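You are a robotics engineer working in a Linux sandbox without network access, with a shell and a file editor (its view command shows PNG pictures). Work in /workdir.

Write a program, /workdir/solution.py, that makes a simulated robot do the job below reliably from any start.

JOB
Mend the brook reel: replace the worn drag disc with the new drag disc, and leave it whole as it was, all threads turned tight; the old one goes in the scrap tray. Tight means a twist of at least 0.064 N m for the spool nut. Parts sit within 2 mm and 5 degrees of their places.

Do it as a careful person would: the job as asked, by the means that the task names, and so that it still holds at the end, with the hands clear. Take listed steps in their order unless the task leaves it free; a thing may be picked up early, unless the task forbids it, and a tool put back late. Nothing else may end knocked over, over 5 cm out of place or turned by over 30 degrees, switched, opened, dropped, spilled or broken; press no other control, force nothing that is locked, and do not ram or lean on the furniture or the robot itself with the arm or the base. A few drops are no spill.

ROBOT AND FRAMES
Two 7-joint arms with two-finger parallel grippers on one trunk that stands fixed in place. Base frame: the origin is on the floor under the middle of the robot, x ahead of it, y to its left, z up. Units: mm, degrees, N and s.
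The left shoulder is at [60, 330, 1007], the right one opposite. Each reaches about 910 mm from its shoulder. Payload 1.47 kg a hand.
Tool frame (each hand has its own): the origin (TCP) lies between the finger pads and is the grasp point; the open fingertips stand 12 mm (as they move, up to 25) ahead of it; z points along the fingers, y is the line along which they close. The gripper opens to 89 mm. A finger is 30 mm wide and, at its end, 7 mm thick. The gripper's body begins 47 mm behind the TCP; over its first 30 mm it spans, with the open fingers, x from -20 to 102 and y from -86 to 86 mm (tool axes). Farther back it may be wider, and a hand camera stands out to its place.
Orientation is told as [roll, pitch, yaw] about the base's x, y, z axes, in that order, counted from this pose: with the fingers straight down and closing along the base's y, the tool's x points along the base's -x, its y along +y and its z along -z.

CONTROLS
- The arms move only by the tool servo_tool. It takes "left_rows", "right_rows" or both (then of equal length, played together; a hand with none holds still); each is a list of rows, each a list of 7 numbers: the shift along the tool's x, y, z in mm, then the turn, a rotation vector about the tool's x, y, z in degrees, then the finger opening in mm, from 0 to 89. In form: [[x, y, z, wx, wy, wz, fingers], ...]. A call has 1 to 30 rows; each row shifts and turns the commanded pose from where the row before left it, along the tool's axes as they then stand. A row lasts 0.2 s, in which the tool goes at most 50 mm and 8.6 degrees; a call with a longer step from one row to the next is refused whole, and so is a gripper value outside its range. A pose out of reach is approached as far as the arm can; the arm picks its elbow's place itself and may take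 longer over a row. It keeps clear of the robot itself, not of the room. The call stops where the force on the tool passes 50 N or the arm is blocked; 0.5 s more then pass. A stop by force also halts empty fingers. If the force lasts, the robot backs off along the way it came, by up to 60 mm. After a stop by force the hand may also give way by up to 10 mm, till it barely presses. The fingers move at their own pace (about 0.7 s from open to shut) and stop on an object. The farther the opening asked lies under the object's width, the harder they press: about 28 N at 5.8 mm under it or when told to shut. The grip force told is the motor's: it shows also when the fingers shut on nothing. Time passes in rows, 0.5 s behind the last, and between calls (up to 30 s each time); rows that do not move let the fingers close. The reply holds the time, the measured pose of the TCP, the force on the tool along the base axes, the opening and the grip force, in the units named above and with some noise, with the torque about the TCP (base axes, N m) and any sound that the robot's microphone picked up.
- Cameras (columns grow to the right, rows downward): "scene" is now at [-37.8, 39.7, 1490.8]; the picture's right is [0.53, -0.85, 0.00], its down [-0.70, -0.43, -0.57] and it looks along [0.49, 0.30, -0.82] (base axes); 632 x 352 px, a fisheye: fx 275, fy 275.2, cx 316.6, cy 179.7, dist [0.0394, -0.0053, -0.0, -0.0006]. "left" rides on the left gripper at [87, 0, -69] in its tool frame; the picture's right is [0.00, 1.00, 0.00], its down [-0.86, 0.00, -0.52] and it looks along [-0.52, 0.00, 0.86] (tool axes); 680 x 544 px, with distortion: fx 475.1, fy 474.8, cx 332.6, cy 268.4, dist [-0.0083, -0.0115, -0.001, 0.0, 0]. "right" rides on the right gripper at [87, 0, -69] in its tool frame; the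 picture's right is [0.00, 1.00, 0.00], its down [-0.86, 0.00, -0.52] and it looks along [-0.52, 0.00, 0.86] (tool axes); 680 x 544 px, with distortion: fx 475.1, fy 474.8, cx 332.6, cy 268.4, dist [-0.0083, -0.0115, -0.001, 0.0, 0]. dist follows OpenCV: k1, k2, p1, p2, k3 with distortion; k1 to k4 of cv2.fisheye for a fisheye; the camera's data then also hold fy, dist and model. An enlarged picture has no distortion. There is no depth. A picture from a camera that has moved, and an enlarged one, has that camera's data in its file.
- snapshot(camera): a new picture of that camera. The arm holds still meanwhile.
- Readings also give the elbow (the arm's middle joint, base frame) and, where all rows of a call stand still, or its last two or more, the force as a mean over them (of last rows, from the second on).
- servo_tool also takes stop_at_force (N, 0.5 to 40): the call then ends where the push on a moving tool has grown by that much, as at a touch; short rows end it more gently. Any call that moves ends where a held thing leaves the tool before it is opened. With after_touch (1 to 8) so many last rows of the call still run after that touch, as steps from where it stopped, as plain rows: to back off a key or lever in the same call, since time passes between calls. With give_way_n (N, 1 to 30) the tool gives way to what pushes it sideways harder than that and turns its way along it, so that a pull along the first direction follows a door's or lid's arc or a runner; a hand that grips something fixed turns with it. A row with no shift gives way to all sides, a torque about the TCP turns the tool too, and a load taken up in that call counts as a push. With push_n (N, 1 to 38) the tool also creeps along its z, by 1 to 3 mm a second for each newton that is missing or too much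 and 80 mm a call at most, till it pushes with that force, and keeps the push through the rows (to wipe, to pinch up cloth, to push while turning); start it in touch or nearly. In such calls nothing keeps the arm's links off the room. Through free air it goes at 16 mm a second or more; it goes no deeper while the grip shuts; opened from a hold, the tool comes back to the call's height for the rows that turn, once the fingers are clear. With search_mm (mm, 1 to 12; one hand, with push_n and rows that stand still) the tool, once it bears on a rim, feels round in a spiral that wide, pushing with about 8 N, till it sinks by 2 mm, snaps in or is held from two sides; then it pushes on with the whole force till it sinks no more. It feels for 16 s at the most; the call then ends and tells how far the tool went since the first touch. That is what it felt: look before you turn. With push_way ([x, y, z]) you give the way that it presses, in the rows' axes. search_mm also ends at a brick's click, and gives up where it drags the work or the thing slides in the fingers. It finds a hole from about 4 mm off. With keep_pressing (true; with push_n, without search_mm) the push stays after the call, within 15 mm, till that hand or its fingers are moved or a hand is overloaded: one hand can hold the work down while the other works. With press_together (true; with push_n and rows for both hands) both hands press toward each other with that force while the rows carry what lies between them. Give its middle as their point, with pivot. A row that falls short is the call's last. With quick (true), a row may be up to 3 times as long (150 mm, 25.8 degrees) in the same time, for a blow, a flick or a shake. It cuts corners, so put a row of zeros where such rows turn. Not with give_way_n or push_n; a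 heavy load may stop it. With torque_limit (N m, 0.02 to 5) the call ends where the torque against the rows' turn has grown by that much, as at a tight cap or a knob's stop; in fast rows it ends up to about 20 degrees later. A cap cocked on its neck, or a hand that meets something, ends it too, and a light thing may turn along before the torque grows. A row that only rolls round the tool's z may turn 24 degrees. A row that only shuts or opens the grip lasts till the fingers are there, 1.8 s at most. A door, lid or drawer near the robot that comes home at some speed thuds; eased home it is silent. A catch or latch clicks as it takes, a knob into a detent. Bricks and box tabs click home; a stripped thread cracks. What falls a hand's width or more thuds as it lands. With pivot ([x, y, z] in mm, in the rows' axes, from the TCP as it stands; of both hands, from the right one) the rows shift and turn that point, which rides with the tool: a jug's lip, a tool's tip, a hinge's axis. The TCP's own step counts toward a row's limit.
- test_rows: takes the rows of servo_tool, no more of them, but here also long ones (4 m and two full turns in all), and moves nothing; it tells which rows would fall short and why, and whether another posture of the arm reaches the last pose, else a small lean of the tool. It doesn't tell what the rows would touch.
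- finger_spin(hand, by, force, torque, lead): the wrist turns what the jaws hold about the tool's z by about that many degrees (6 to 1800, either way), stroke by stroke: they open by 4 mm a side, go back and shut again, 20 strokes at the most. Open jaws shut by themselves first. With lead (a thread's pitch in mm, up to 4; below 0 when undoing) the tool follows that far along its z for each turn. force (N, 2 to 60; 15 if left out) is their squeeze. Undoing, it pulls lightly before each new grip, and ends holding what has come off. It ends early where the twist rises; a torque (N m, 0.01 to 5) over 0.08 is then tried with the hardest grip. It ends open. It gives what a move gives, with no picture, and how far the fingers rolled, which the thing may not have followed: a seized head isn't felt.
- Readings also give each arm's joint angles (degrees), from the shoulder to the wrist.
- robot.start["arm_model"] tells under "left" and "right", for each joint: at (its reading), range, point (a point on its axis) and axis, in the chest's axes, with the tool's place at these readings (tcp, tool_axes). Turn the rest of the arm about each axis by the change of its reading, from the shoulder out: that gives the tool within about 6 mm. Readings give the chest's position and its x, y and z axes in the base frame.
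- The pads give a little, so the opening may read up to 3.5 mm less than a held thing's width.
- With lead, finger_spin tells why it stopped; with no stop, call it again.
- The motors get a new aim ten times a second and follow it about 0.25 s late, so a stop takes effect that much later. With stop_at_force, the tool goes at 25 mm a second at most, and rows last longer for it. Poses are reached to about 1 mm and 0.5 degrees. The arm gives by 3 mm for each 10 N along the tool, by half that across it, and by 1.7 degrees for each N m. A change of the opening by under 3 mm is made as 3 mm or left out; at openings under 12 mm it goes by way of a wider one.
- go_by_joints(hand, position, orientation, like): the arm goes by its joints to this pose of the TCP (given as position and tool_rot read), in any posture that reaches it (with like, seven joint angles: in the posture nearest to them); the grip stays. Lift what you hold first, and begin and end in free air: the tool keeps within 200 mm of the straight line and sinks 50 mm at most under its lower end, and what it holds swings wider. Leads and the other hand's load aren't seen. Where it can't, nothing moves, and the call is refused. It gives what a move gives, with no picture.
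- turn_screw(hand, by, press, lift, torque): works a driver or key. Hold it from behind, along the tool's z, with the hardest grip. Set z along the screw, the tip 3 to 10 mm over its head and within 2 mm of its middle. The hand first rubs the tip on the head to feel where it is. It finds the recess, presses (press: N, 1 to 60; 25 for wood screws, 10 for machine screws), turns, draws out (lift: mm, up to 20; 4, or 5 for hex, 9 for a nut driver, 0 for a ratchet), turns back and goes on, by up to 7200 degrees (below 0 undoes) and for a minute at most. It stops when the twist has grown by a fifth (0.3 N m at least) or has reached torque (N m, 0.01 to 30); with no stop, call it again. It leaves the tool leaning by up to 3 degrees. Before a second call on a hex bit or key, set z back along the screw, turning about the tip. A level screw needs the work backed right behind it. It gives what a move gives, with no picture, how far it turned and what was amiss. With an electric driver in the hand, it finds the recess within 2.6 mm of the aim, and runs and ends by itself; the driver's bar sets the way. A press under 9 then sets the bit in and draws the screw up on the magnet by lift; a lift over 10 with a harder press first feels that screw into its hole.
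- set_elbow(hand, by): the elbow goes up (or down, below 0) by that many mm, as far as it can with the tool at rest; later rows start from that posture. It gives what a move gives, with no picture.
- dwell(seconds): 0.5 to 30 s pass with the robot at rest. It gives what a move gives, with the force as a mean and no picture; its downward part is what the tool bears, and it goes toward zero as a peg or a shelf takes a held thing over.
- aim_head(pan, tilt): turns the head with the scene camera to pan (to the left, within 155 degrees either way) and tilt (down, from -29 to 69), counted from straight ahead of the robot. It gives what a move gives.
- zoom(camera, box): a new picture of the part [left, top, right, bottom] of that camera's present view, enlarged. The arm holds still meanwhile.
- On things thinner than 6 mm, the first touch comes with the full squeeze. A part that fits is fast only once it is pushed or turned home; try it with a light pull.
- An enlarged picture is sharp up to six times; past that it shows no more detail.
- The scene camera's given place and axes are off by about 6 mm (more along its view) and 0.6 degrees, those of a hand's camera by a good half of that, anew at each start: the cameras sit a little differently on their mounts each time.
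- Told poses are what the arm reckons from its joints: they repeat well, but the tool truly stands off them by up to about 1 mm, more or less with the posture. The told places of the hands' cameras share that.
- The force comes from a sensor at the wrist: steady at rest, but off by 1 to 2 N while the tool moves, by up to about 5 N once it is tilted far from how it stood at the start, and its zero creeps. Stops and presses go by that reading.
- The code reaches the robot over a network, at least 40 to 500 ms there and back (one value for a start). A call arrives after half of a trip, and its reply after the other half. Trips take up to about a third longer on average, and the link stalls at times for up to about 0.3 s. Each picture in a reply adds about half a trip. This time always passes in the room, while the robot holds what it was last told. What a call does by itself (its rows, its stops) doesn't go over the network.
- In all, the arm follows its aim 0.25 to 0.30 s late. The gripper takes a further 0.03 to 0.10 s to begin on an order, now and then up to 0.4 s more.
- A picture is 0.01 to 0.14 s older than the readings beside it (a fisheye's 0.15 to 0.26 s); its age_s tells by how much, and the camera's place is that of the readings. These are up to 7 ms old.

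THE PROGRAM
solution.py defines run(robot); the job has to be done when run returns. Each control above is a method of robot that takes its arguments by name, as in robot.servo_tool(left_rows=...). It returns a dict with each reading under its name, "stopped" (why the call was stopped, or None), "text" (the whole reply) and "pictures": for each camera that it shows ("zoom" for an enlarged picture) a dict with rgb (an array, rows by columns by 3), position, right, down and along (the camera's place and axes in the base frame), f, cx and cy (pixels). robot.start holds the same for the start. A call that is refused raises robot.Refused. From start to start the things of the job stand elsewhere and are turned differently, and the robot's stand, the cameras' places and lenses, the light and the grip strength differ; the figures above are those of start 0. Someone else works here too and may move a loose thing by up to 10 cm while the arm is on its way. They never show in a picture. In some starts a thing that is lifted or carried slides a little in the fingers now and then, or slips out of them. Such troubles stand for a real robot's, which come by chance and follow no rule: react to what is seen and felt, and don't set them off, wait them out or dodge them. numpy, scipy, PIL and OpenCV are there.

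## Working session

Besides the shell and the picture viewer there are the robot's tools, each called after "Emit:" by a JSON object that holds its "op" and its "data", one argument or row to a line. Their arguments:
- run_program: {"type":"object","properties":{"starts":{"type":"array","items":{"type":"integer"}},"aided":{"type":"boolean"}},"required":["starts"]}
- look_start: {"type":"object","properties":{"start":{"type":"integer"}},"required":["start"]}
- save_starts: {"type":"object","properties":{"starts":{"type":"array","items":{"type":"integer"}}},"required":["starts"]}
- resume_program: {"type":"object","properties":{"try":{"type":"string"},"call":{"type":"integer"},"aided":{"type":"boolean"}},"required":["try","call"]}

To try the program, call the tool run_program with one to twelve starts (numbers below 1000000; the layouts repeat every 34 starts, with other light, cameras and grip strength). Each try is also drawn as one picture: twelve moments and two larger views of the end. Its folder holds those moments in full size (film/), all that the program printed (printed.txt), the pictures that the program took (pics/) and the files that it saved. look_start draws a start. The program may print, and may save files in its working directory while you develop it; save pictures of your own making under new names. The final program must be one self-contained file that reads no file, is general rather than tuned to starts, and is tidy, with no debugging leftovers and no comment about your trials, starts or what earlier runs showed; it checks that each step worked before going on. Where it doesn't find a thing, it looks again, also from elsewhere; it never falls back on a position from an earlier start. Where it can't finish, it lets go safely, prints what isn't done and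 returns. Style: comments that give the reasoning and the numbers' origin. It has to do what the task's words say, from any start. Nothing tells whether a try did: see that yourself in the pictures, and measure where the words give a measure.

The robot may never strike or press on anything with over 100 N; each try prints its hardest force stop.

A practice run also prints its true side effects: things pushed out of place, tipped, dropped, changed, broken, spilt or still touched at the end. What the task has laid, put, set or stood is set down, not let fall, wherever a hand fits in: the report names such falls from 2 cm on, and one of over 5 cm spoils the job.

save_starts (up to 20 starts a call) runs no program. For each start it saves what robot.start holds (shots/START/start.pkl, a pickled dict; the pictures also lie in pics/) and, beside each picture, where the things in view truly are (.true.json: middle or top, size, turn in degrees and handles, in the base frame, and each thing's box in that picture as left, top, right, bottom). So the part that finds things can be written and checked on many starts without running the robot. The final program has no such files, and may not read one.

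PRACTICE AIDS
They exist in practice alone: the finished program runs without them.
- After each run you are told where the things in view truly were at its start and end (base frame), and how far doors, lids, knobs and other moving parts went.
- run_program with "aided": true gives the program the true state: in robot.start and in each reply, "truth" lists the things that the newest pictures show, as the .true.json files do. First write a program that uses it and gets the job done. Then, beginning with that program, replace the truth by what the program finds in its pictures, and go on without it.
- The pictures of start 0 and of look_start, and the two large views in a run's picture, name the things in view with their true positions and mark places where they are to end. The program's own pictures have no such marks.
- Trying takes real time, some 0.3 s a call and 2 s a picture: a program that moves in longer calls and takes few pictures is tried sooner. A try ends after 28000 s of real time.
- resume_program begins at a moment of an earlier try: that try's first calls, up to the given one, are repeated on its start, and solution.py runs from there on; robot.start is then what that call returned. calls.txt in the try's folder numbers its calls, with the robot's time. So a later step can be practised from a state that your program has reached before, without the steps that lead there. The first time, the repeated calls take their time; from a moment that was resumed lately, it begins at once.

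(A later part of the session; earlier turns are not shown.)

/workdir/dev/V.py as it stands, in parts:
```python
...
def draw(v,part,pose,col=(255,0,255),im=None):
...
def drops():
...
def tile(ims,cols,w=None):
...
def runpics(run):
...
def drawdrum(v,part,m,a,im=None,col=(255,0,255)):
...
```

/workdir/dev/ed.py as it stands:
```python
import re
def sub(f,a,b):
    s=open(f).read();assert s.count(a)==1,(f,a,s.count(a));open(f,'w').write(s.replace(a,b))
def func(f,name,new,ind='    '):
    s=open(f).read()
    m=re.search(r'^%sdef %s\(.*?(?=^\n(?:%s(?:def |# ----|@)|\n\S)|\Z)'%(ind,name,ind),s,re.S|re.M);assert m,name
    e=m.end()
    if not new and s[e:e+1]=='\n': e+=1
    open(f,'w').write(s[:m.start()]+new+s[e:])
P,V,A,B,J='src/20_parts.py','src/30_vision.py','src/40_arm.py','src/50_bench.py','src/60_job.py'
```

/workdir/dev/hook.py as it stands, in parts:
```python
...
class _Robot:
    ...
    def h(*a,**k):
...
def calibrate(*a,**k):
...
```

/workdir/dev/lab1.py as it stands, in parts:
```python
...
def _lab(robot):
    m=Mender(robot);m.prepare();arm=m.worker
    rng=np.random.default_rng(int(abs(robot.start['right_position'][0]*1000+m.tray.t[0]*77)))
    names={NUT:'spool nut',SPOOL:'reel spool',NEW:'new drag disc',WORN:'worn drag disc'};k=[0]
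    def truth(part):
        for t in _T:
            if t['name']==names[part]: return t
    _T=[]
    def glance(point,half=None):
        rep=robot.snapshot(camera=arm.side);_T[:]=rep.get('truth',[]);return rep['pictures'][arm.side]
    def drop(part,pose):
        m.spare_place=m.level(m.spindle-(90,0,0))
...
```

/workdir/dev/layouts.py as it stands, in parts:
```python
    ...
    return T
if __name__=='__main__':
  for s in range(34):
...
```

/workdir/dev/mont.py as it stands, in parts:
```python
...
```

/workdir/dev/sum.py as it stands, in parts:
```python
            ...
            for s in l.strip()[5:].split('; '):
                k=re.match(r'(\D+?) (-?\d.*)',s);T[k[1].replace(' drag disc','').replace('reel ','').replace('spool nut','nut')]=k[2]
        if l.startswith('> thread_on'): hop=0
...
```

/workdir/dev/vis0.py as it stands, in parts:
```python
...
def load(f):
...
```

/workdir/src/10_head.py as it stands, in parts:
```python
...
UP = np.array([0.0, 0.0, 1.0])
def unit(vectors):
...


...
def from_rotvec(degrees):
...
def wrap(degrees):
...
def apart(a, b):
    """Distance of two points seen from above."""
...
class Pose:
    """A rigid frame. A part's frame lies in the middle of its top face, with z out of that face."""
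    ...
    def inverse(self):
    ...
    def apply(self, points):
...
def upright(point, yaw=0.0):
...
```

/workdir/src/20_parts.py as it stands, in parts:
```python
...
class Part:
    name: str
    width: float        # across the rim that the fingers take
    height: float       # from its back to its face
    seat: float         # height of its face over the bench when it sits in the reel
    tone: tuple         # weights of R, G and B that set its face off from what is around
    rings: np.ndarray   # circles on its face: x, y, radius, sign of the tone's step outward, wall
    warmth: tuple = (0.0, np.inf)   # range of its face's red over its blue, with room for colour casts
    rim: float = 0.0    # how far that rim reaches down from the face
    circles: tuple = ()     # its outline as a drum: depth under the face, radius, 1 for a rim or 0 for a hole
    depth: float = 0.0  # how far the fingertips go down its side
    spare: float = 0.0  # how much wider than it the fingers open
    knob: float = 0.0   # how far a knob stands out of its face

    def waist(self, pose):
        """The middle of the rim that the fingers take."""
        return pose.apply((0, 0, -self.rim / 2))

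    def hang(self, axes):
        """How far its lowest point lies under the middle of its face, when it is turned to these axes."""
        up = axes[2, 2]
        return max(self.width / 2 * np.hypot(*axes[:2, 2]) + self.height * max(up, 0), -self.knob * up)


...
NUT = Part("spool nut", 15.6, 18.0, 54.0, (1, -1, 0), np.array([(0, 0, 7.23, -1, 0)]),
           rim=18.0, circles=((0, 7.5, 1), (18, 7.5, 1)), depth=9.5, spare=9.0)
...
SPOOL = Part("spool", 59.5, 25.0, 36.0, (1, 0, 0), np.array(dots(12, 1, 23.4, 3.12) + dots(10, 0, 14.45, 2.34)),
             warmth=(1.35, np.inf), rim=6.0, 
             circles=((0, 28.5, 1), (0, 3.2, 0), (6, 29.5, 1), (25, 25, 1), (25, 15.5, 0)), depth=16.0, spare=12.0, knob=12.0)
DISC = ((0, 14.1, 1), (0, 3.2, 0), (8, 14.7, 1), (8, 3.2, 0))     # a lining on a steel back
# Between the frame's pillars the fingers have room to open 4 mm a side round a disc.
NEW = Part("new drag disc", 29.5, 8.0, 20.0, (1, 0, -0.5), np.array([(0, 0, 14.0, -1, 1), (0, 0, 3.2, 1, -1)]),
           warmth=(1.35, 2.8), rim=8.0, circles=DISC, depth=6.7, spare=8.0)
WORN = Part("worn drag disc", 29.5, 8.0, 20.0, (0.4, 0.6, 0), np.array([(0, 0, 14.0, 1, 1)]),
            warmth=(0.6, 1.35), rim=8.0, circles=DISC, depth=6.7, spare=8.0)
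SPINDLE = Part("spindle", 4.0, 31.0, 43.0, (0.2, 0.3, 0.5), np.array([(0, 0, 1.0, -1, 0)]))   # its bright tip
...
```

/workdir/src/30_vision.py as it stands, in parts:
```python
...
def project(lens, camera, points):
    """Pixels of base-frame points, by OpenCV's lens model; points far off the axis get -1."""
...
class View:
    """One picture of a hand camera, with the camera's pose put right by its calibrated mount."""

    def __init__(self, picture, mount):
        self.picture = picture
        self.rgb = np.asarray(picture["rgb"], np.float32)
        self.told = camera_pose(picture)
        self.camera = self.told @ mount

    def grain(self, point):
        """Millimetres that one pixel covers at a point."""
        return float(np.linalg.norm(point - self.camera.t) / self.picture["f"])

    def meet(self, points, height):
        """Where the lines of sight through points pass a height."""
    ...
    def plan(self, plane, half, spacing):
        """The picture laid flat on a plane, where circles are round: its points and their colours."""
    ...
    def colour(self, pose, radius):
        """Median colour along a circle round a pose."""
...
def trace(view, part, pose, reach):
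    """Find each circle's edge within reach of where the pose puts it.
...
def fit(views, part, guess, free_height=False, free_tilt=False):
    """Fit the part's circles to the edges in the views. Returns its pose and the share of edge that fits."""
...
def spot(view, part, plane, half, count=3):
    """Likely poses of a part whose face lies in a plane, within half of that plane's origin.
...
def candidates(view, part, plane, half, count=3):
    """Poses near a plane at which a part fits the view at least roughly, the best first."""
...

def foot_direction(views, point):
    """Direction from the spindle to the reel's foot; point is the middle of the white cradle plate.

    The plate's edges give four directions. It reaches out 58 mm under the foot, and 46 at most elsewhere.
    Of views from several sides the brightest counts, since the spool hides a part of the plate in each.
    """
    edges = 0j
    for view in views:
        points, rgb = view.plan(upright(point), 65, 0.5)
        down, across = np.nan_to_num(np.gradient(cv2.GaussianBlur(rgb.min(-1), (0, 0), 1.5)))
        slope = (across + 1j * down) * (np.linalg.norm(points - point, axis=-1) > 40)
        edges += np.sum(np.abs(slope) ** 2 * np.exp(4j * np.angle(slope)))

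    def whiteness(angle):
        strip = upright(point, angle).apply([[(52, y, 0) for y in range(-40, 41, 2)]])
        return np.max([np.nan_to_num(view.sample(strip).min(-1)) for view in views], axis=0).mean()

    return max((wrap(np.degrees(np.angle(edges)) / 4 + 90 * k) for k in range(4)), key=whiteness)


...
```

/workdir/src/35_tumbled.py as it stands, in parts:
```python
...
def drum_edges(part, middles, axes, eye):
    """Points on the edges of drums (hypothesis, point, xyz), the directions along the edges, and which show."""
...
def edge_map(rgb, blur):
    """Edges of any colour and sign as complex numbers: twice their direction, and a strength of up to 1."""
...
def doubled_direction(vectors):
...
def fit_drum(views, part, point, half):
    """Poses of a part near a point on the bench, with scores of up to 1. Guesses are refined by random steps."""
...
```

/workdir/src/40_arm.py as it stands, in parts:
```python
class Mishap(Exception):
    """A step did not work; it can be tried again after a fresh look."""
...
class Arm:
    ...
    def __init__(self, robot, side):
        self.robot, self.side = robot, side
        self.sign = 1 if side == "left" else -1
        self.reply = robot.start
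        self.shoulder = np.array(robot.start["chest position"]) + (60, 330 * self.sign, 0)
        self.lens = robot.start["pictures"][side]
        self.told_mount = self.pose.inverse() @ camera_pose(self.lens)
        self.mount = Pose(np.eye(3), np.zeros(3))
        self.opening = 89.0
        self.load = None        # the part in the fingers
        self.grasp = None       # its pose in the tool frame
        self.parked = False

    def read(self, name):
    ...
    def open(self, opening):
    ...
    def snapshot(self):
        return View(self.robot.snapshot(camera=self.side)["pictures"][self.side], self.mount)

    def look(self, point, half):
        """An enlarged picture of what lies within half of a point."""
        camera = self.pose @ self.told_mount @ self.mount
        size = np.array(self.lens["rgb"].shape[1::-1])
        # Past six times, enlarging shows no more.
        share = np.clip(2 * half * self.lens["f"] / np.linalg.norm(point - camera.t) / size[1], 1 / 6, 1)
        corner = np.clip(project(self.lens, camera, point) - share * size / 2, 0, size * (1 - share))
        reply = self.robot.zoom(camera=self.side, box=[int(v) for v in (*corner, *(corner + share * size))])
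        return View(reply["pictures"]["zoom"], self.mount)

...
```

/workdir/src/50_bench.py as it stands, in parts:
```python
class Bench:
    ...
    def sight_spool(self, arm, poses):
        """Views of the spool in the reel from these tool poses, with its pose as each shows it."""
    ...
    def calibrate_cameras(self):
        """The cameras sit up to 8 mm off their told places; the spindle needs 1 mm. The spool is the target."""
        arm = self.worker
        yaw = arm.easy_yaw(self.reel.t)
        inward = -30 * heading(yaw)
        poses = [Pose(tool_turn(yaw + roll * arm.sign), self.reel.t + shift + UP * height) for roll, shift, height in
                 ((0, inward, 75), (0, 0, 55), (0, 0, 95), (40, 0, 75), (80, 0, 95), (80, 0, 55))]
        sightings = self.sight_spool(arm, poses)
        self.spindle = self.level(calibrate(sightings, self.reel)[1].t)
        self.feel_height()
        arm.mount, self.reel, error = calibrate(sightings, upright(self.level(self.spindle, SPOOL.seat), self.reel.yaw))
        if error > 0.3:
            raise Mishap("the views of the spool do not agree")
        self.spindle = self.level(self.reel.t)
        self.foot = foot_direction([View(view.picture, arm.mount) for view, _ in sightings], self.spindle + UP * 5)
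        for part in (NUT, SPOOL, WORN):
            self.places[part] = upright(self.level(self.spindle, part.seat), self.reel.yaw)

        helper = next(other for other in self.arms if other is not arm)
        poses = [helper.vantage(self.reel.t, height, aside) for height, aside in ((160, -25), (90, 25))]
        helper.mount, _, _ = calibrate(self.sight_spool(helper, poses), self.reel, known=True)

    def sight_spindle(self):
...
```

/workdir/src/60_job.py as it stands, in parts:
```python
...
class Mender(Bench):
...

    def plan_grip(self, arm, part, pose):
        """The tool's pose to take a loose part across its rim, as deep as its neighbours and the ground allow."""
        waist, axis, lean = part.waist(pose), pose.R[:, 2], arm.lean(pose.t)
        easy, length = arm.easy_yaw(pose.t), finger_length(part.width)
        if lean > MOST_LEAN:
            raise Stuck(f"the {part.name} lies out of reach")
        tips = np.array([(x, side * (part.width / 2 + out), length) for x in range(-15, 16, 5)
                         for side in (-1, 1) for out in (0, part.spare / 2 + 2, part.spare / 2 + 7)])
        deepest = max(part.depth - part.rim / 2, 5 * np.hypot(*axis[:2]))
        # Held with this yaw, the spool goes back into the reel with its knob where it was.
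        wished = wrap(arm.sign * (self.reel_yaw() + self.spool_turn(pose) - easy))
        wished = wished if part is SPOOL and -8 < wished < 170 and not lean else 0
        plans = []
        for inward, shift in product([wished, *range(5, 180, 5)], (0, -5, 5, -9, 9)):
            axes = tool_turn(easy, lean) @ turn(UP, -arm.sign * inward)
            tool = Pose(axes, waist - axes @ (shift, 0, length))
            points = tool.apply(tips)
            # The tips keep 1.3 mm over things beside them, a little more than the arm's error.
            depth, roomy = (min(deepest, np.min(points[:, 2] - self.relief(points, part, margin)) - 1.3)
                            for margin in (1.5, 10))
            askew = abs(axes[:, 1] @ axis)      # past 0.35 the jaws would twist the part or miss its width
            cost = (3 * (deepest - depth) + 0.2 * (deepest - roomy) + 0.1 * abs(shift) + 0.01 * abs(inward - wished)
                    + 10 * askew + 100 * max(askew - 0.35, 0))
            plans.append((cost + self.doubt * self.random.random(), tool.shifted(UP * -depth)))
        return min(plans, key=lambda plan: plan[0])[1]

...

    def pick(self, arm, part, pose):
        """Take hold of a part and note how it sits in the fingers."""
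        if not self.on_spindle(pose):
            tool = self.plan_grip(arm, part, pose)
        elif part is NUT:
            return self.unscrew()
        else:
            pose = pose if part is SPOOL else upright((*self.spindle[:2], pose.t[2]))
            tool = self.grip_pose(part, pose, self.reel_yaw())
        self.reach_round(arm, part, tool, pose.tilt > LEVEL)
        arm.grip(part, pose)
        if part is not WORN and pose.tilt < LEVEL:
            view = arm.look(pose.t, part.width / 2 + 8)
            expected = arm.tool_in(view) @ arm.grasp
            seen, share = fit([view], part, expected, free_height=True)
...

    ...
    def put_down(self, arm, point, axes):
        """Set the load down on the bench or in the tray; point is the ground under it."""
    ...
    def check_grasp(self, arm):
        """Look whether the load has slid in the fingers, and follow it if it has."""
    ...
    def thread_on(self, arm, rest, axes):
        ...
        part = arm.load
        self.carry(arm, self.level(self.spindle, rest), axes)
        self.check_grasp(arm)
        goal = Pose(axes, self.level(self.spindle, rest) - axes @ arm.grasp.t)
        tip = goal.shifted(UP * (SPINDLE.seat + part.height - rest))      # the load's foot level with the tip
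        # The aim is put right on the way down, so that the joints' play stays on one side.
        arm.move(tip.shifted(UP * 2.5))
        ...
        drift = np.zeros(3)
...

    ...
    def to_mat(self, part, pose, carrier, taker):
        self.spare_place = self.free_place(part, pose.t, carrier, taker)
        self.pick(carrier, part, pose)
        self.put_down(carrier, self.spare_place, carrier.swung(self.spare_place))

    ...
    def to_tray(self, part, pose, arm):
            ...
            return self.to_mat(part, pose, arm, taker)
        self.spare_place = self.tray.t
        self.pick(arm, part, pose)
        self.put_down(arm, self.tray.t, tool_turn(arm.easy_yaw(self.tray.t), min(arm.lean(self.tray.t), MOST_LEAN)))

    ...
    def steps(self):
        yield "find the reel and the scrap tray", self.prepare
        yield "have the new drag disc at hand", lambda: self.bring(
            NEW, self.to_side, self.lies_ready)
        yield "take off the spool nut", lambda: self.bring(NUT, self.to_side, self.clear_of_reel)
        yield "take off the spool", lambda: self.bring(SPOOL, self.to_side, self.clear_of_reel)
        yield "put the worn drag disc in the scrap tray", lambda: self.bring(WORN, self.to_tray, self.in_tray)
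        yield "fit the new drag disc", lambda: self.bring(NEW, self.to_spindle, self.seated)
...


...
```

```bash
cd /workdir; cat >> dev/V.py <<'EOF'
def callpics(run):
    """my call number -> picture file"""
    import re
    calls=[int(m) for m in re.findall(r'#(\d+) (?:zoom|snapshot) real',open(f'/workdir/runs/{run}/log.txt').read())]
    return dict(zip(calls,[f for k,f in sorted(runpics(run).items())]))
def mount_of(run,which=1):
    import re
    L=[l for l in open(f'/workdir/runs/{run}/log.txt') if l.startswith('< calibrate')]
    a,b=re.findall(r'\[([^\]]*)\]',L[which])[:2]
    return Pose(from_rotvec(np.array(b.split(),float)/10),np.array(a.split(),float))
EOF
cat > dev/t40.py <<'EOF'
exec(open('/workdir/dev/V.py').read())
c=callpics('023_start30');m=mount_of('023_start30');print(c[143],c[151])
ims=[]
for k in (143,151,153,155):
    v=View(load(c[k]),m);g=upright((710,-55.6,750.1));p,s=fit([v],WORN,g);print(k,p.t,s,v.colour(g,9.4),[ (q.t) for q in spot(v,WORN,g,20)])
    ims.append(draw(v,WORN,g))
tile(ims,2,600)
EOF
python3 dev/t40.py
```

```text
/workdir/runs/023_start30/pics/172_zoom.png /workdir/runs/023_start30/pics/181_zoom.png
143 [709.99 -55.65 750.1 ] 0.5303030303030303 [33.83 41.54 49.94] [array([707.95, -42.05, 750.1 ]), array([728.05, -53.75, 750.1 ]), array([700.45, -42.95, 750.1 ])]
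151 [710.23 -55.92 750.1 ] 0.5757575757575758 [32.89 40.25 49.43] [array([710.35, -55.55, 750.1 ]), array([706.45, -41.15, 750.1 ]), array([728.95, -55.85, 750.1 ])]
153 [709.87 -56.19 750.1 ] 0.676923076923077 [30.93 38.46 48.3 ] [array([709.75, -56.15, 750.1 ]), array([706.75, -68.15, 750.1 ]), array([727.75, -58.85, 750.1 ])]
155 [709.34 -56.18 750.1 ] 0.6268656716417911 [23.57 29.11 35.82] [array([709.45, -56.15, 750.1 ]), array([713.95, -68.75, 750.1 ]), array([716.35, -43.25, 750.1 ])]
```

View /workdir/dev/o.png

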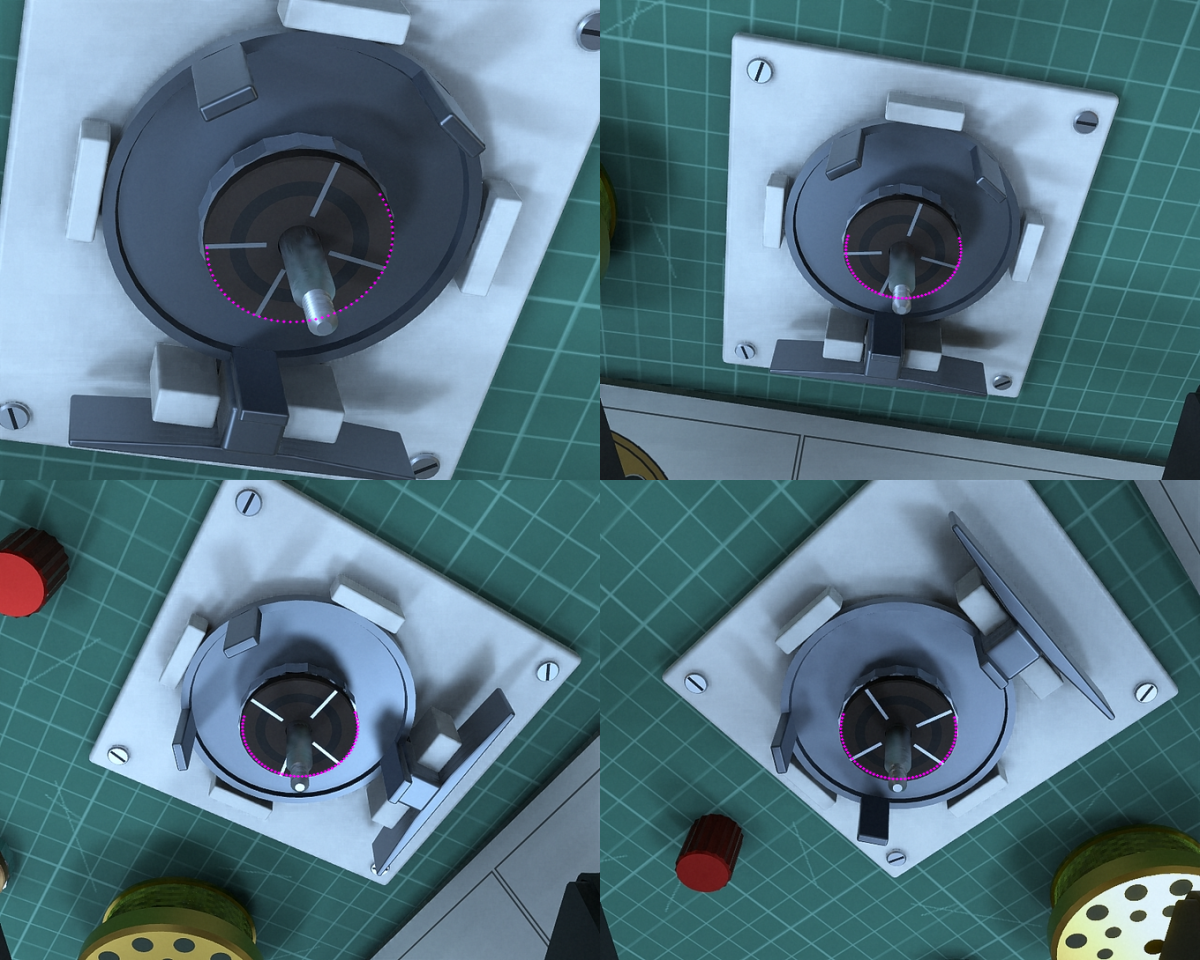

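```bash
cd /workdir; cat > dev/t41.py <<'EOF'
exec(open('/workdir/dev/V.py').read())
import re
from multiprocessing import Pool
def samples(run):
    L=open(f'/workdir/runs/{run}/log.txt').read().split('\n');c=callpics(run);T={};out=[];cur=None
    cal=[i for i,l in enumerate(L) if l.startswith('< calibrate')]
    if len(cal)<3: return []
    worker=[l for l in L if l.startswith('> sight_spool')][0].split()[2]
    for i,l in enumerate(L):
        if 'TRUE' in l:
            for s in l.strip()[5:].split('; '):
                k=re.match(r'(\D+?) (-?\d.*)',s);T[k[1]]=np.array(k[2].split(),float)
        m=re.match(r'> study (\w+) (\w+) P\(([-\d.]+) ([-\d.]+) ([-\d.]+)',l)
        if m: cur=(m[1],m[2],np.array(m.groups()[2:],float))
        elif l.startswith(('>','< study')): cur=None
        m=re.match(r'    #(\d+) zoom',l)
        if m and cur and i>cal[2]:
            if 'TRUE' in L[i+1]:
                for s in L[i+1].strip()[5:].split('; '):
                    k=re.match(r'(\D+?) (-?\d.*)',s);T[k[1]]=np.array(k[2].split(),float)
            name={'worn':'worn drag disc','new':'new drag disc','nut':'spool nut','spool':'reel spool'}[cur[1]]
            t=T.get(name)
            if t is not None and t[4]<2 and apart(t,cur[2])<12: out.append((run,cur[1],c[int(m[1])],1 if cur[0]==worker else 2,t))
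    return out
if __name__=='__main__':
    S=[]
    for d in sorted(glob.glob('/workdir/runs/0[12][378]_start*')):
        r=os.path.basename(d)
        if r[:3] in('017','018','023'):
            try:S+=samples(r)
            except Exception as e: print(r,repr(e))
    pickle.dump(S,open('/workdir/dev/samples.pkl','wb'));print(len(S),{p:sum(s[1]==p for s in S) for p in('worn','new','nut','spool')})
EOF
python3 dev/t41.py; nproc
cat > dev/t42.py <<'EOF'
exec(open('/workdir/dev/V.py').read())
from multiprocessing import Pool
cv2.setNumThreads(1)
S=[s for s in pickle.load(open('/workdir/dev/samples.pkl','rb')) if s[1]=='worn']
tones=[(0.4,0.6,0),(0.3,0.3,0.4),(0.3,0.4,0.6),(0.2,0.4,0.8),(0.5,0.6,0.9),(0,0.6,0.9)]
def f(s):
    v=View(load(s[2]),mount_of(s[0],s[3]));t=s[4][:3]+UP*4.2;out=[]
    for tone in tones:
        WORN.tone=tone
        c=candidates(v,WORN,upright(t+(1,1,0)),20)[:1]
        if not c: out.append((0,9));continue
        p,sh=fit([v],WORN,Pose(c[0].R,v.meet(c[0].t,t[2])));out.append((sh,apart(p.t,t)))
    r,g,b=v.colour(upright(t),9.4)+1
    return out,r/b,t[2]
with Pool(4) as P: R=P.map(f,S)
A=np.array([r[0] for r in R]);z=np.array([r[2] for r in R]).round()
for zz in np.unique(z):
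    print('z',zz,(z==zz).sum())
    for k,t in enumerate(tones): a=A[z==zz,k];print(' ',t,'bad',((a[:,0]<0.55)|(a[:,1]>2)).sum(),np.sort(a[:,0])[:6],'err',np.median(a[:,1]).round(2))
print(np.sort([r[1] for r in R])[[0,1,2,3,-3,-2,-1]])
EOF
python3 dev/t42.py
```

```text
822 {'worn': 136, 'new': 208, 'nut': 244, 'spool': 234}
2
z 738.0 16
  (0.4, 0.6, 0) bad 2 [0.64 0.68 0.68 0.7  0.7  0.7 ] err 1.4
  (0.3, 0.3, 0.4) bad 2 [0.64 0.68 0.68 0.69 0.7  0.71] err 1.4
  (0.3, 0.4, 0.6) bad 2 [0.64 0.67 0.68 0.68 0.7  0.71] err 1.4
  (0.2, 0.4, 0.8) bad 2 [0.64 0.68 0.68 0.69 0.7  0.71] err 1.4
  (0.5, 0.6, 0.9) bad 2 [0.61 0.67 0.68 0.68 0.7  0.71] err 1.4
  (0, 0.6, 0.9) bad 2 [0.64 0.68 0.68 0.69 0.7  0.71] err 1.4
z 742.0 52
  (0.4, 0.6, 0) bad 5 [0.55 0.59 0.6  0.6  0.6  0.61] err 0.95
  (0.3, 0.3, 0.4) bad 5 [0.55 0.58 0.58 0.59 0.59 0.61] err 0.96
  (0.3, 0.4, 0.6) bad 5 [0.57 0.59 0.59 0.59 0.6  0.61] err 0.96
  (0.2, 0.4, 0.8) bad 5 [0.55 0.58 0.59 0.59 0.6  0.61] err 0.96
  (0.5, 0.6, 0.9) bad 5 [0.55 0.59 0.59 0.59 0.61 0.61] err 0.95
  (0, 0.6, 0.9) bad 5 [0.   0.55 0.59 0.59 0.6  0.6 ] err 0.97
z 750.0 68
  (0.4, 0.6, 0) bad 17 [0.45 0.46 0.48 0.51 0.52 0.53] err 0.96
  (0.3, 0.3, 0.4) bad 13 [0.46 0.52 0.53 0.53 0.53 0.54] err 0.96
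  (0.3, 0.4, 0.6) bad 10 [0.52 0.53 0.53 0.54 0.54 0.55] err 0.95
  (0.2, 0.4, 0.8) bad 8 [0.53 0.53 0.55 0.55 0.55 0.55] err 0.95
  (0.5, 0.6, 0.9) bad 10 [0.53 0.54 0.54 0.55 0.55 0.55] err 0.95
  (0, 0.6, 0.9) bad 9 [0.53 0.55 0.55 0.55 0.55 0.55] err 0.95
[0.67 0.67 0.67 0.67 1.18 1.19 1.2 ]
```

```bash
cd /workdir; cat > dev/t43.py <<'EOF'
exec(open('/workdir/dev/V.py').read())
S=[s for s in pickle.load(open('/workdir/dev/samples.pkl','rb')) if s[1]=='worn']
WORN.tone=(0.2,0.4,0.8)
import matplotlib; matplotlib.use('Agg'); import matplotlib.pyplot as plt
fig,ax=plt.subplots(3,2,figsize=(12,7))
for a,s in zip(ax.flat,S[3::22]):
    v=View(load(s[2]),mount_of(s[0],s[3]));t=s[4][:3]+UP*4.2
    c=candidates(v,WORN,upright(t),20)[0];p,sh=fit([v],WORN,Pose(c.R,v.meet(c.t,t[2])))
    rays,rings,n=trace(v,WORN,p,0.8);eye=p.inverse()@v.camera;r=rays@eye.R.T;h=eye.t[:2]-r[:,:2]*(eye.t[2]/r[:,2:])
    a.plot(wrap(np.degrees(np.arctan2(h[:,1],h[:,0])-np.arctan2(-eye.t[1],-eye.t[0]))),np.hypot(*h.T),'.');a.set_title('%s z%d %.2f n%d/%d'%(s[0],t[2],sh,len(h),n));a.set_ylim(13,15)
plt.tight_layout();plt.savefig('dev/o.png',dpi=70)
EOF
python3 dev/t43.py
```

```text
Traceback (most recent call last):
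  File "/workdir/dev/t43.py", line 4, in <module>
    import matplotlib; matplotlib.use('Agg'); import matplotlib.pyplot as plt
    ^^^^^^^^^^^^^^^^^
ModuleNotFoundError: No module named 'matplotlib'
```

View /workdir/dev/o.png

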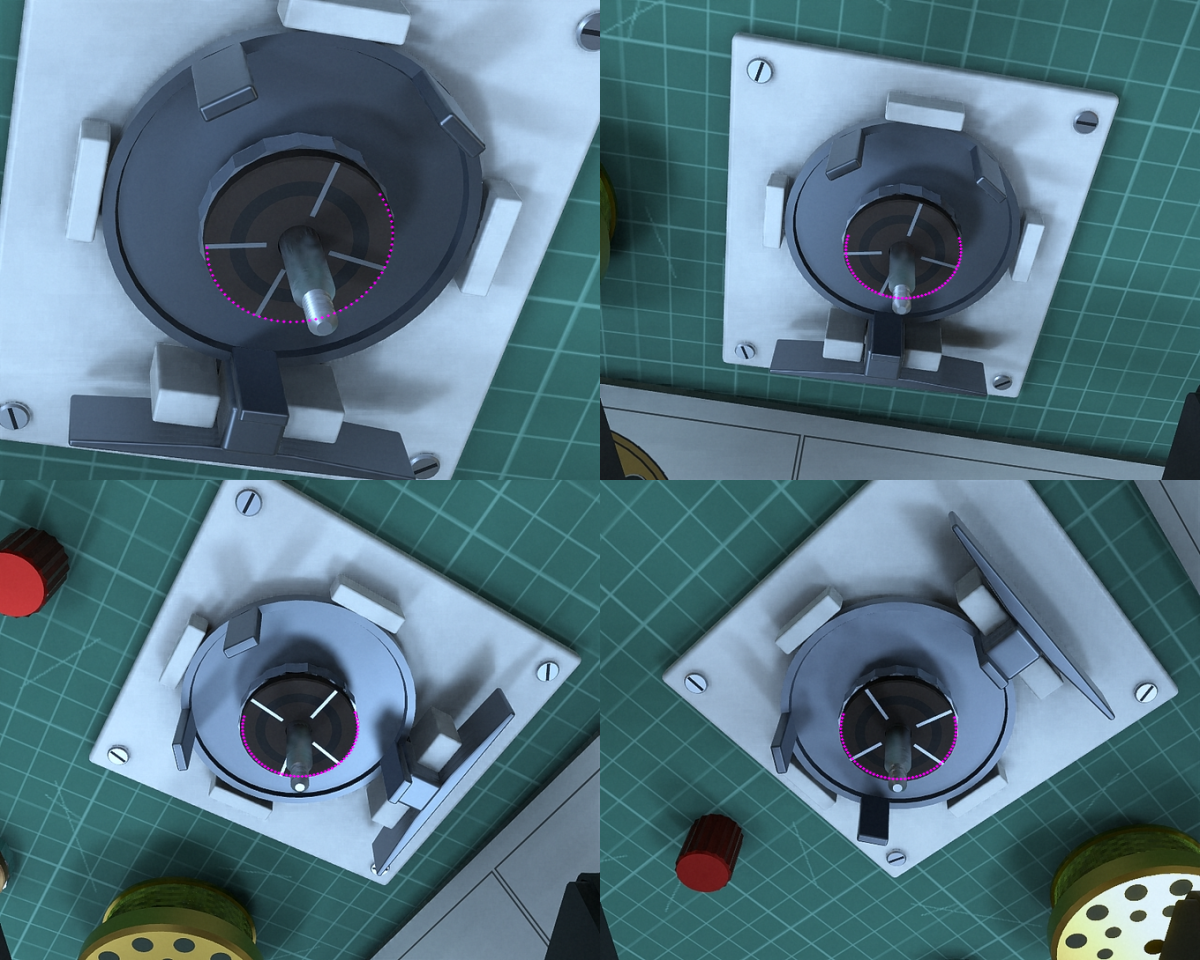

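```bash
cd /workdir; cat > dev/t43.py <<'EOF'
exec(open('/workdir/dev/V.py').read())
S=[s for s in pickle.load(open('/workdir/dev/samples.pkl','rb')) if s[1]=='worn']
WORN.tone=(0.2,0.4,0.8)
for s in S[3::27]:
    v=View(load(s[2]),mount_of(s[0],s[3]));t=s[4][:3]+UP*4.2
    c=candidates(v,WORN,upright(t),20)[0];p,sh=fit([v],WORN,Pose(c.R,v.meet(c.t,t[2])))
    rays,rings,n=trace(v,WORN,p,0.8);eye=p.inverse()@v.camera;r=rays@eye.R.T;h=eye.t[:2]-r[:,:2]*(eye.t[2]/r[:,2:])
    a=wrap(np.degrees(np.arctan2(h[:,1],h[:,0])-np.arctan2(-eye.t[1],-eye.t[0])));o=np.argsort(a)
    print('z%d %.2f n%d/%d'%(t[2],sh,len(h),n),' '.join('%d'%round(10*(x-14)) for x in np.hypot(*h.T)[o]))
EOF
python3 dev/t43.py
```

```text
z738 0.74 n66/68 5 4 3 3 3 3 2 2 2 2 2 2 2 1 1 1 1 1 1 0 0 0 0 0 0 0 -1 0 -1 -1 -1 0 -1 -1 -1 0 -1 -1 0 0 0 0 0 -6 1 0 0 1 1 1 1 2 1 2 2 2 2 2 2 2 2 4 3 4 4 5
z750 0.63 n61/65 5 4 3 3 2 -3 2 2 2 2 1 1 1 1 1 1 1 0 0 0 0 0 0 0 -1 -1 -1 0 -5 -3 0 7 0 -1 -1 0 0 -1 0 0 0 0 1 1 1 1 2 2 2 -3 4 2 3 3 3 3 4 4 4 4 5
z742 0.73 n65/67 5 4 3 3 3 3 3 6 3 3 3 2 2 2 2 2 1 0 1 1 0 0 1 0 0 0 0 -1 0 0 -1 -1 0 -1 -1 0 0 -1 0 0 -1 0 0 0 0 0 0 0 1 1 1 1 2 2 2 2 2 2 2 3 2 2 3 4 4
z742 0.58 n56/64 4 3 2 2 1 2 2 1 1 1 0 0 0 1 0 0 -1 -1 -1 0 0 -1 -2 0 -1 -1 -1 0 -1 0 0 0 0 0 0 0 0 1 1 2 2 3 3 3 7 4 4 8 7 5 6 7 7 7 7 8
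z742 0.64 n65/67 7 5 5 4 4 4 4 4 4 4 3 3 3 2 2 -6 1 1 2 1 0 1 1 0 0 0 0 0 0 -1 -1 -1 0 -1 -1 -1 -1 0 0 0 -1 0 0 0 0 1 0 0 1 1 1 1 2 2 2 2 2 2 3 3 3 3 5 4 5
```

```bash
cd /workdir; cat > dev/t42.py <<'EOF'
exec(open('/workdir/dev/V.py').read())
from multiprocessing import Pool
cv2.setNumThreads(1)
ALL=pickle.load(open('/workdir/dev/samples.pkl','rb'))
WORN.tone=(0.3,0.4,0.6)
def f(s):
    part=WORN if s[1]=='worn' else NEW
    v=View(load(s[2]),mount_of(s[0],s[3]));t=s[4][:3]+UP*4.2;out=[]
    for r in R0:
        part.rings[0,2]=r
        c=candidates(v,part,upright(t+(1,1,0)),20)[:1]
        if not c: out.append((0,9,0));continue
        p,sh=fit([v],part,Pose(c[0].R,v.meet(c[0].t,t[2])));out.append((sh,apart(p.t,t),c[0].t[2]-t[2]))
    r,g,b=v.colour(upright(t),9.4)+1
    return out,r/b,t[2]
R0=(14,14.2,14.35,14.5)
for name in('worn','new'):
    S=[s for s in ALL if s[1]==name][::1 if name=='worn' else 2]
    with Pool(2) as P: R=P.map(f,S)
    A=np.array([r[0] for r in R]);z=np.array([r[2] for r in R]).round()
    for zz in np.unique(z):
        print(name,'z',zz,(z==zz).sum())
        for k,t in enumerate(R0): a=A[z==zz,k];print(' ',t,np.sort(a[:,0])[:4],'med',np.median(a,0).round(2))
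    print(np.sort([r[1] for r in R])[[0,1,2,3,-3,-2,-1]])
EOF
python3 dev/t42.py
```

```text
worn z 738.0 16
  14 [0.64 0.67 0.68 0.68] med [0.72 1.4  3.15]
  14.2 [0.88 0.91 0.91 0.92] med [0.94 1.27 0.96]
  14.35 [0.94 0.96 0.96 0.96] med [ 0.96  1.13 -0.68]
  14.5 [0.77 0.77 0.78 0.79] med [ 0.81  0.99 -2.3 ]
worn z 742.0 52
  14 [0.57 0.59 0.59 0.59] med [0.66 0.96 3.75]
  14.2 [0.73 0.76 0.8  0.8 ] med [0.92 0.88 1.56]
  14.35 [0.85 0.85 0.9  0.91] med [ 0.97  0.91 -0.15]
  14.5 [0.73 0.74 0.75 0.76] med [ 0.88  1.   -1.87]
worn z 750.0 68
  14 [0.52 0.53 0.53 0.54] med [0.61 0.95 3.76]
  14.2 [0.67 0.7  0.71 0.72] med [0.84 0.92 1.57]
  14.35 [0.79 0.82 0.85 0.85] med [ 0.89  0.9  -0.09]
  14.5 [0.71 0.71 0.73 0.74] med [ 0.87  0.91 -1.7 ]
[0.67 0.67 0.67 0.67 1.18 1.19 1.2 ]
new z 738.0 78
  14 [0.65 0.65 0.7  0.71] med [0.78 0.95 3.82]
  14.2 [0.78 0.79 0.8  0.83] med [0.89 0.88 1.58]
  14.35 [0.78 0.78 0.79 0.79] med [ 0.84  0.82 -0.08]
  14.5 [0.73 0.77 0.78 0.8 ] med [ 0.83  0.87 -1.7 ]
new z 750.0 26
  14 [0.59 0.61 0.66 0.68] med [0.74 0.81 2.48]
  14.2 [0.72 0.75 0.76 0.76] med [0.82 0.96 0.31]
  14.35 [0.64 0.69 0.69 0.69] med [ 0.76  0.96 -1.25]
  14.5 [0.   0.58 0.59 0.6 ] med [ 0.67  0.93 -2.96]
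[1.39 1.41 1.42 1.64 2.01 2.15 2.17]
```

```bash
cd /workdir; python3 - <<'EOF'
exec(open('dev/ed.py').read())
sub(P,"np.array([(0, 0, 14.0, -1, 1), (0, 0, 3.2, 1, -1)])","np.array([(0, 0, 14.25, -1, 1), (0, 0, 3.2, 1, -1)])")
sub(P,"(0.4, 0.6, 0), np.array([(0, 0, 14.0, 1, 1)])","(0.3, 0.4, 0.6), np.array([(0, 0, 14.3, 1, 1)])")
EOF
cat > dev/t44.py <<'EOF'
exec(open('/workdir/dev/V.py').read())
import re
ALL=pickle.load(open('/workdir/dev/samples.pkl','rb'))
def white(views,point):
    rgb=np.concatenate([v.plan(upright(point),45,1.0)[1].reshape(-1,3) for v in views])
    rgb=rgb[rgb.max(1)<245]
    return np.median(rgb[rgb.min(1)>np.percentile(rgb.min(1),80)],axis=0)
W={}
for run in sorted({s[0] for s in ALL}):
    L=open(f'/workdir/runs/{run}/log.txt').read().split('\n');c=callpics(run);cur=None;k=0;vs={1:[],2:[]}
    for l in L:
        if l.startswith('> sight_spool'): k+=1;cur=k
        if l.startswith('< sight_spool'): cur=None
        m=re.match(r'    #(\d+) zoom',l)
        if m and cur in(1,2): vs[cur].append(View(load(c[int(m[1])]),mount_of(run,cur)))
    y=[s for s in ALL if s[0]==run and s[1]=='spool'][0][4]
    for k in(1,2): W[run,k]=white(vs[k],np.array([y[0],y[1],735.]))
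w=np.array(list(W.values()));print('white R/B',np.percentile(w[:,0]/w[:,2],[0,10,50,90,100]),'G/B',np.percentile(w[:,1]/w[:,2],[0,10,50,90,100]),'level',np.percentile(w[:,1],[0,50,100]))
pickle.dump(W,open('dev/white.pkl','wb'))
for name,part in(('worn',WORN),('new',NEW),('spool',SPOOL),('nut',NUT)):
    R=[]
    for s in ALL:
        if s[1]==name:
            v=View(load(s[2]),mount_of(s[0],s[3]));t=s[4][:3]+UP*{'spool':7,'nut':9}.get(name,4.2);c=v.colour(upright(t),0.32*part.width)+1;w=W[s[0],s[3]]
            R.append((c[0]/c[2],c[0]/c[2]*w[2]/w[0]))
    R=np.array(R);print(name,'raw',np.percentile(R[:,0],[0,2,50,98,100]),'balanced',np.percentile(R[:,1],[0,2,50,98,100]))
EOF
python3 dev/t44.py
```

```text
white R/B [0.75 0.89 0.95 1.02 1.1 ] G/B [0.89 0.95 0.98 1.01 1.06] level [156.18 199.73 229.66]
worn raw [0.67 0.67 0.95 1.18 1.19] balanced [0.89 0.9  1.   1.22 1.25]
new raw [1.38 1.42 1.8  2.   2.16] balanced [1.8  1.82 1.92 2.02 2.05]
spool raw [1.52 1.63 2.54 3.1  3.21] balanced [1.5  1.69 2.77 3.16 3.2 ]
nut raw [3.43 3.64 4.65 5.69 5.79] balanced [3.55 4.29 4.98 5.92 6.21]
```

```bash
cd /workdir; python3 - <<'EOF'
exec(open('dev/ed.py').read())
sub(V,'''    """One picture of a hand camera, with the camera's pose put right by its calibrated mount."""

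    def __init__(self, picture, mount):
        self.picture = picture
        self.rgb = np.asarray(picture["rgb"], np.float32)
''','''    """One picture of a hand camera, with its pose and its colours put right by the calibration."""

    def __init__(self, picture, mount, gains=1.0):
        self.picture = picture
        self.rgb = np.asarray(picture["rgb"] * gains, np.float32)
''')
sub(V,'''def foot_direction(''','''def white_balance(views, point):
    """Gains for red, green and blue that make the cradle plate round a point grey. It is the palest fifth there."""
    rgb = np.concatenate([view.plan(upright(point), 45, 1.0)[1].reshape(-1, 3) for view in views])
    rgb = rgb[rgb.max(1) < 245]         # glare has lost its colour
    white = np.median(rgb[rgb.min(1) >= np.percentile(rgb.min(1), 80)], axis=0)
    return np.clip(white.mean() / white, 0.75, 1.33)


def foot_direction(''')
sub(A,'''        self.opening = 89.0
''','''        self.gains = np.ones(3)
        self.opening = 89.0
''')
sub(A,'["pictures"][self.side], self.mount)','["pictures"][self.side], self.mount, self.gains)')
sub(A,'View(reply["pictures"]["zoom"], self.mount)','View(reply["pictures"]["zoom"], self.mount, self.gains)')
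sub(B,'''        self.foot = foot_direction([View(view.picture, arm.mount) for view, _ in sightings], self.spindle + UP * 5)
''','''        plate, views = self.spindle + UP * 5, [View(view.picture, arm.mount) for view, _ in sightings]
        self.foot, arm.gains = foot_direction(views, plate), white_balance(views, plate)
''')
sub(B,'''        helper.mount, _, _ = calibrate(self.sight_spool(helper, poses), self.reel, known=True)
''','''        sightings = self.sight_spool(helper, poses)
        helper.mount, _, _ = calibrate(sightings, self.reel, known=True)
        helper.gains = white_balance([View(view.picture, helper.mount) for view, _ in sightings], plate)
''')
sub(P,"warmth=(1.35, 2.8)","warmth=(1.5, 2.6)")
sub(P,"warmth=(0.6, 1.35)","warmth=(0.65, 1.5)")
sub(P,"warmth=(1.35, np.inf), rim=6.0, \n","warmth=(1.25, np.inf), rim=6.0,\n")
sub(P,"# range of its face's red over its blue, with room for colour casts","# range of its face's red over its blue; cork has 1.9, a worn lining 1.0")
# the jitter must not reach the grips that fit a part
sub(J,"def plan_grip(self, arm, part, pose):","def plan_grip(self, arm, part, pose, doubt=0.0):")
sub(J,"cost + self.doubt * self.random.random()","cost + doubt * self.random.random()")
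sub(J,"def pick(self, arm, part, pose):","def pick(self, arm, part, pose, doubt=0.0):")
sub(J,"tool = self.plan_grip(arm, part, pose)\n","tool = self.plan_grip(arm, part, pose, doubt)\n")
sub(J,"self.pick(carrier, part, pose)","self.pick(carrier, part, pose, self.doubt)")
sub(J,"""        self.spare_place = self.tray.t
        self.pick(arm, part, pose)""","""        self.spare_place = self.tray.t
        self.pick(arm, part, pose, self.doubt)""")
sub(J,"""        self.pick(arm, part, pose)
        self.put_down(arm, place,""","""        self.pick(arm, part, pose, self.doubt)
        self.put_down(arm, place,""")
sub(J,"""        self.check_grasp(arm)
        goal =""","""        self.check_grasp(arm)
        if part is NUT and abs(arm.grasp.t[0]) > 2:     # turning it would swing the reel round the tool's axis
            raise Mishap("the nut sits off the middle of the fingers")
        goal =""")
EOF
grep -n "#339 " runs/023_start33/log.txt | cut -c150-400; grep -n "^339\|^34[0-3]" runs/023_start33/calls.txt | head -3
cat > dev/t45.py <<'EOF'
exec(open('/workdir/dev/V.py').read())
import re
run='023_start33';c=callpics(run);m=mount_of(run);L=open(f'runs/{run}/log.txt').read().split('\n')
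def views(end):
    ks=[int(x[1]) for l in L[end-8:end] for x in [re.match(r'    #(\d+) zoom',l)] if x];return [View(load(c[k]),m) for k in ks]
sets=[views(k) for k in(609,675,2041)]
pickle.dump([[v.picture for v in s] for s in sets],open('dev/spools.pkl','wb'))
ims=[]
for s,p in zip(sets[1:],((606,-216,730),(606,-216,730))):
    sc,pose=max(fit_drum(s,SPOOL,np.array(p,float),40),key=lambda f:f[0]);print(sc,pose.t,pose.tilt)
    ims+=[drawdrum(v,SPOOL,pose.apply((0,0,-12.5)),pose.R[:,2])[60:-60,110:-110] for v in s]
tile(ims,3)
EOF
python3 dev/t45.py
```

```text
J7 -56 ['right hand out of reach, approached as far as the arm can: row 20 (row 20: joint 2, 5 at its end (1 is at the ']
339:339 644.1 s servo_tool
340:340 645.0 s servo_tool
341:341 645.9 s servo_tool
0.5476154364791571 [ 605.79 -216.02  738.97] 168.13133637516867
0.35123253897124646 [ 608.53 -215.81  764.29] 71.64874538901918
```

View /workdir/dev/o.png

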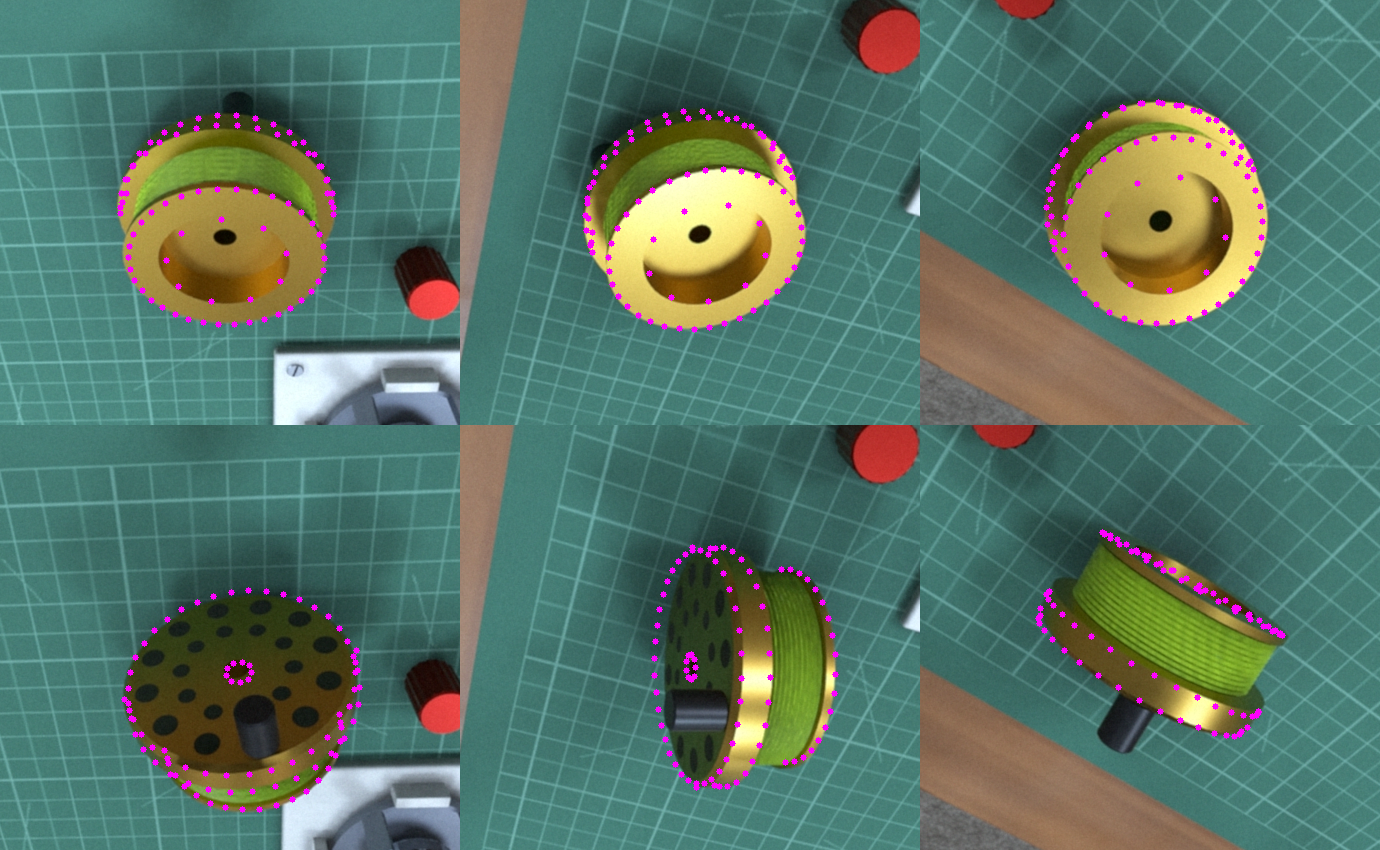

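```bash
cd /workdir; cat > dev/t46.py <<'EOF'
exec(open('/workdir/dev/V.py').read())
from scipy.optimize import minimize
m=mount_of('023_start33')
sets=[[View(p,m) for p in s] for s in pickle.load(open('dev/spools.pkl','rb'))]
pts=[(736,-79,730),(606,-216,730),(606,-216,730)]
for d in drops():
    if d['P'] is SPOOL: sets.append(d['views']);pts.append((*d['truth']['centre'][:2],730))
def mk(views,point):
    maps=[edge_map(view.rgb,max(0.35/view.grain(point),1.0)) for view in views]
    def sc(x,per=False):
        tot=[]
        for view,edges in zip(views,maps):
            points,along,shown=drum_edges(SPOOL,x[None,:3],unit(x[None,3:]),view.camera.t)
            pixels,ahead=(project(view.picture,view.camera,at) for at in(points,points+along))
            found=cv2.remap(edges.view(np.float32).reshape(*edges.shape,2),pixels,None,cv2.INTER_LINEAR)
            match=(found.view(np.complex64)[...,0]*doubled_direction(ahead-pixels).conj()).real
            tot.append(np.sum(match*shown)/shown.sum())
        return np.mean(tot)
    return sc
X=[];F=[]
for s,p in zip(sets,pts):
    p=np.array(p,float);sc,pose=max(fit_drum(s,SPOOL,p,40),key=lambda f:f[0]);F.append(mk(s,p));X.append(np.r_[pose.apply((0,0,-12.5)),pose.R[:,2]*30]);print(round(sc,2),round(pose.tilt),end='; ')
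def setm(g): SPOOL.circles=((0,g[0],1),(0,3.2,0),(g[1],g[2],1),(25,g[3],1),(25,g[4],0))
g=np.array([28.5,6,29.5,25,15.5])
def nm(f,x,s): return minimize(f,x,method='Nelder-Mead',options=dict(initial_simplex=np.vstack([x,x+s*np.eye(len(x))]),maxfev=250)).x
for it in range(3):
    X=[nm(lambda x:-f(x),x,0.7) for f,x in zip(F,X)];print();print(np.array([f(x) for f,x in zip(F,X)]))
    def tot(g): setm(g);return -np.mean([f(x) for f,x in zip(F,X)])
    g=nm(tot,g,0.7);setm(g);print(g)
EOF
python3 dev/t46.py
```

```text
0.53 169; 0.55 168; 0.35 72; 0.63 23; 0.43 15; 0.48 169; 
[0.54 0.55 0.45 0.64 0.45 0.48]
[28.83  7.1  29.56 25.22 16.26]

[0.66 0.66 0.52 0.63 0.46 0.6 ]
[28.96  7.28 29.61 25.45 16.5 ]

[0.7  0.71 0.52 0.64 0.47 0.66]
[29.03  7.47 29.69 25.67 16.73]
```

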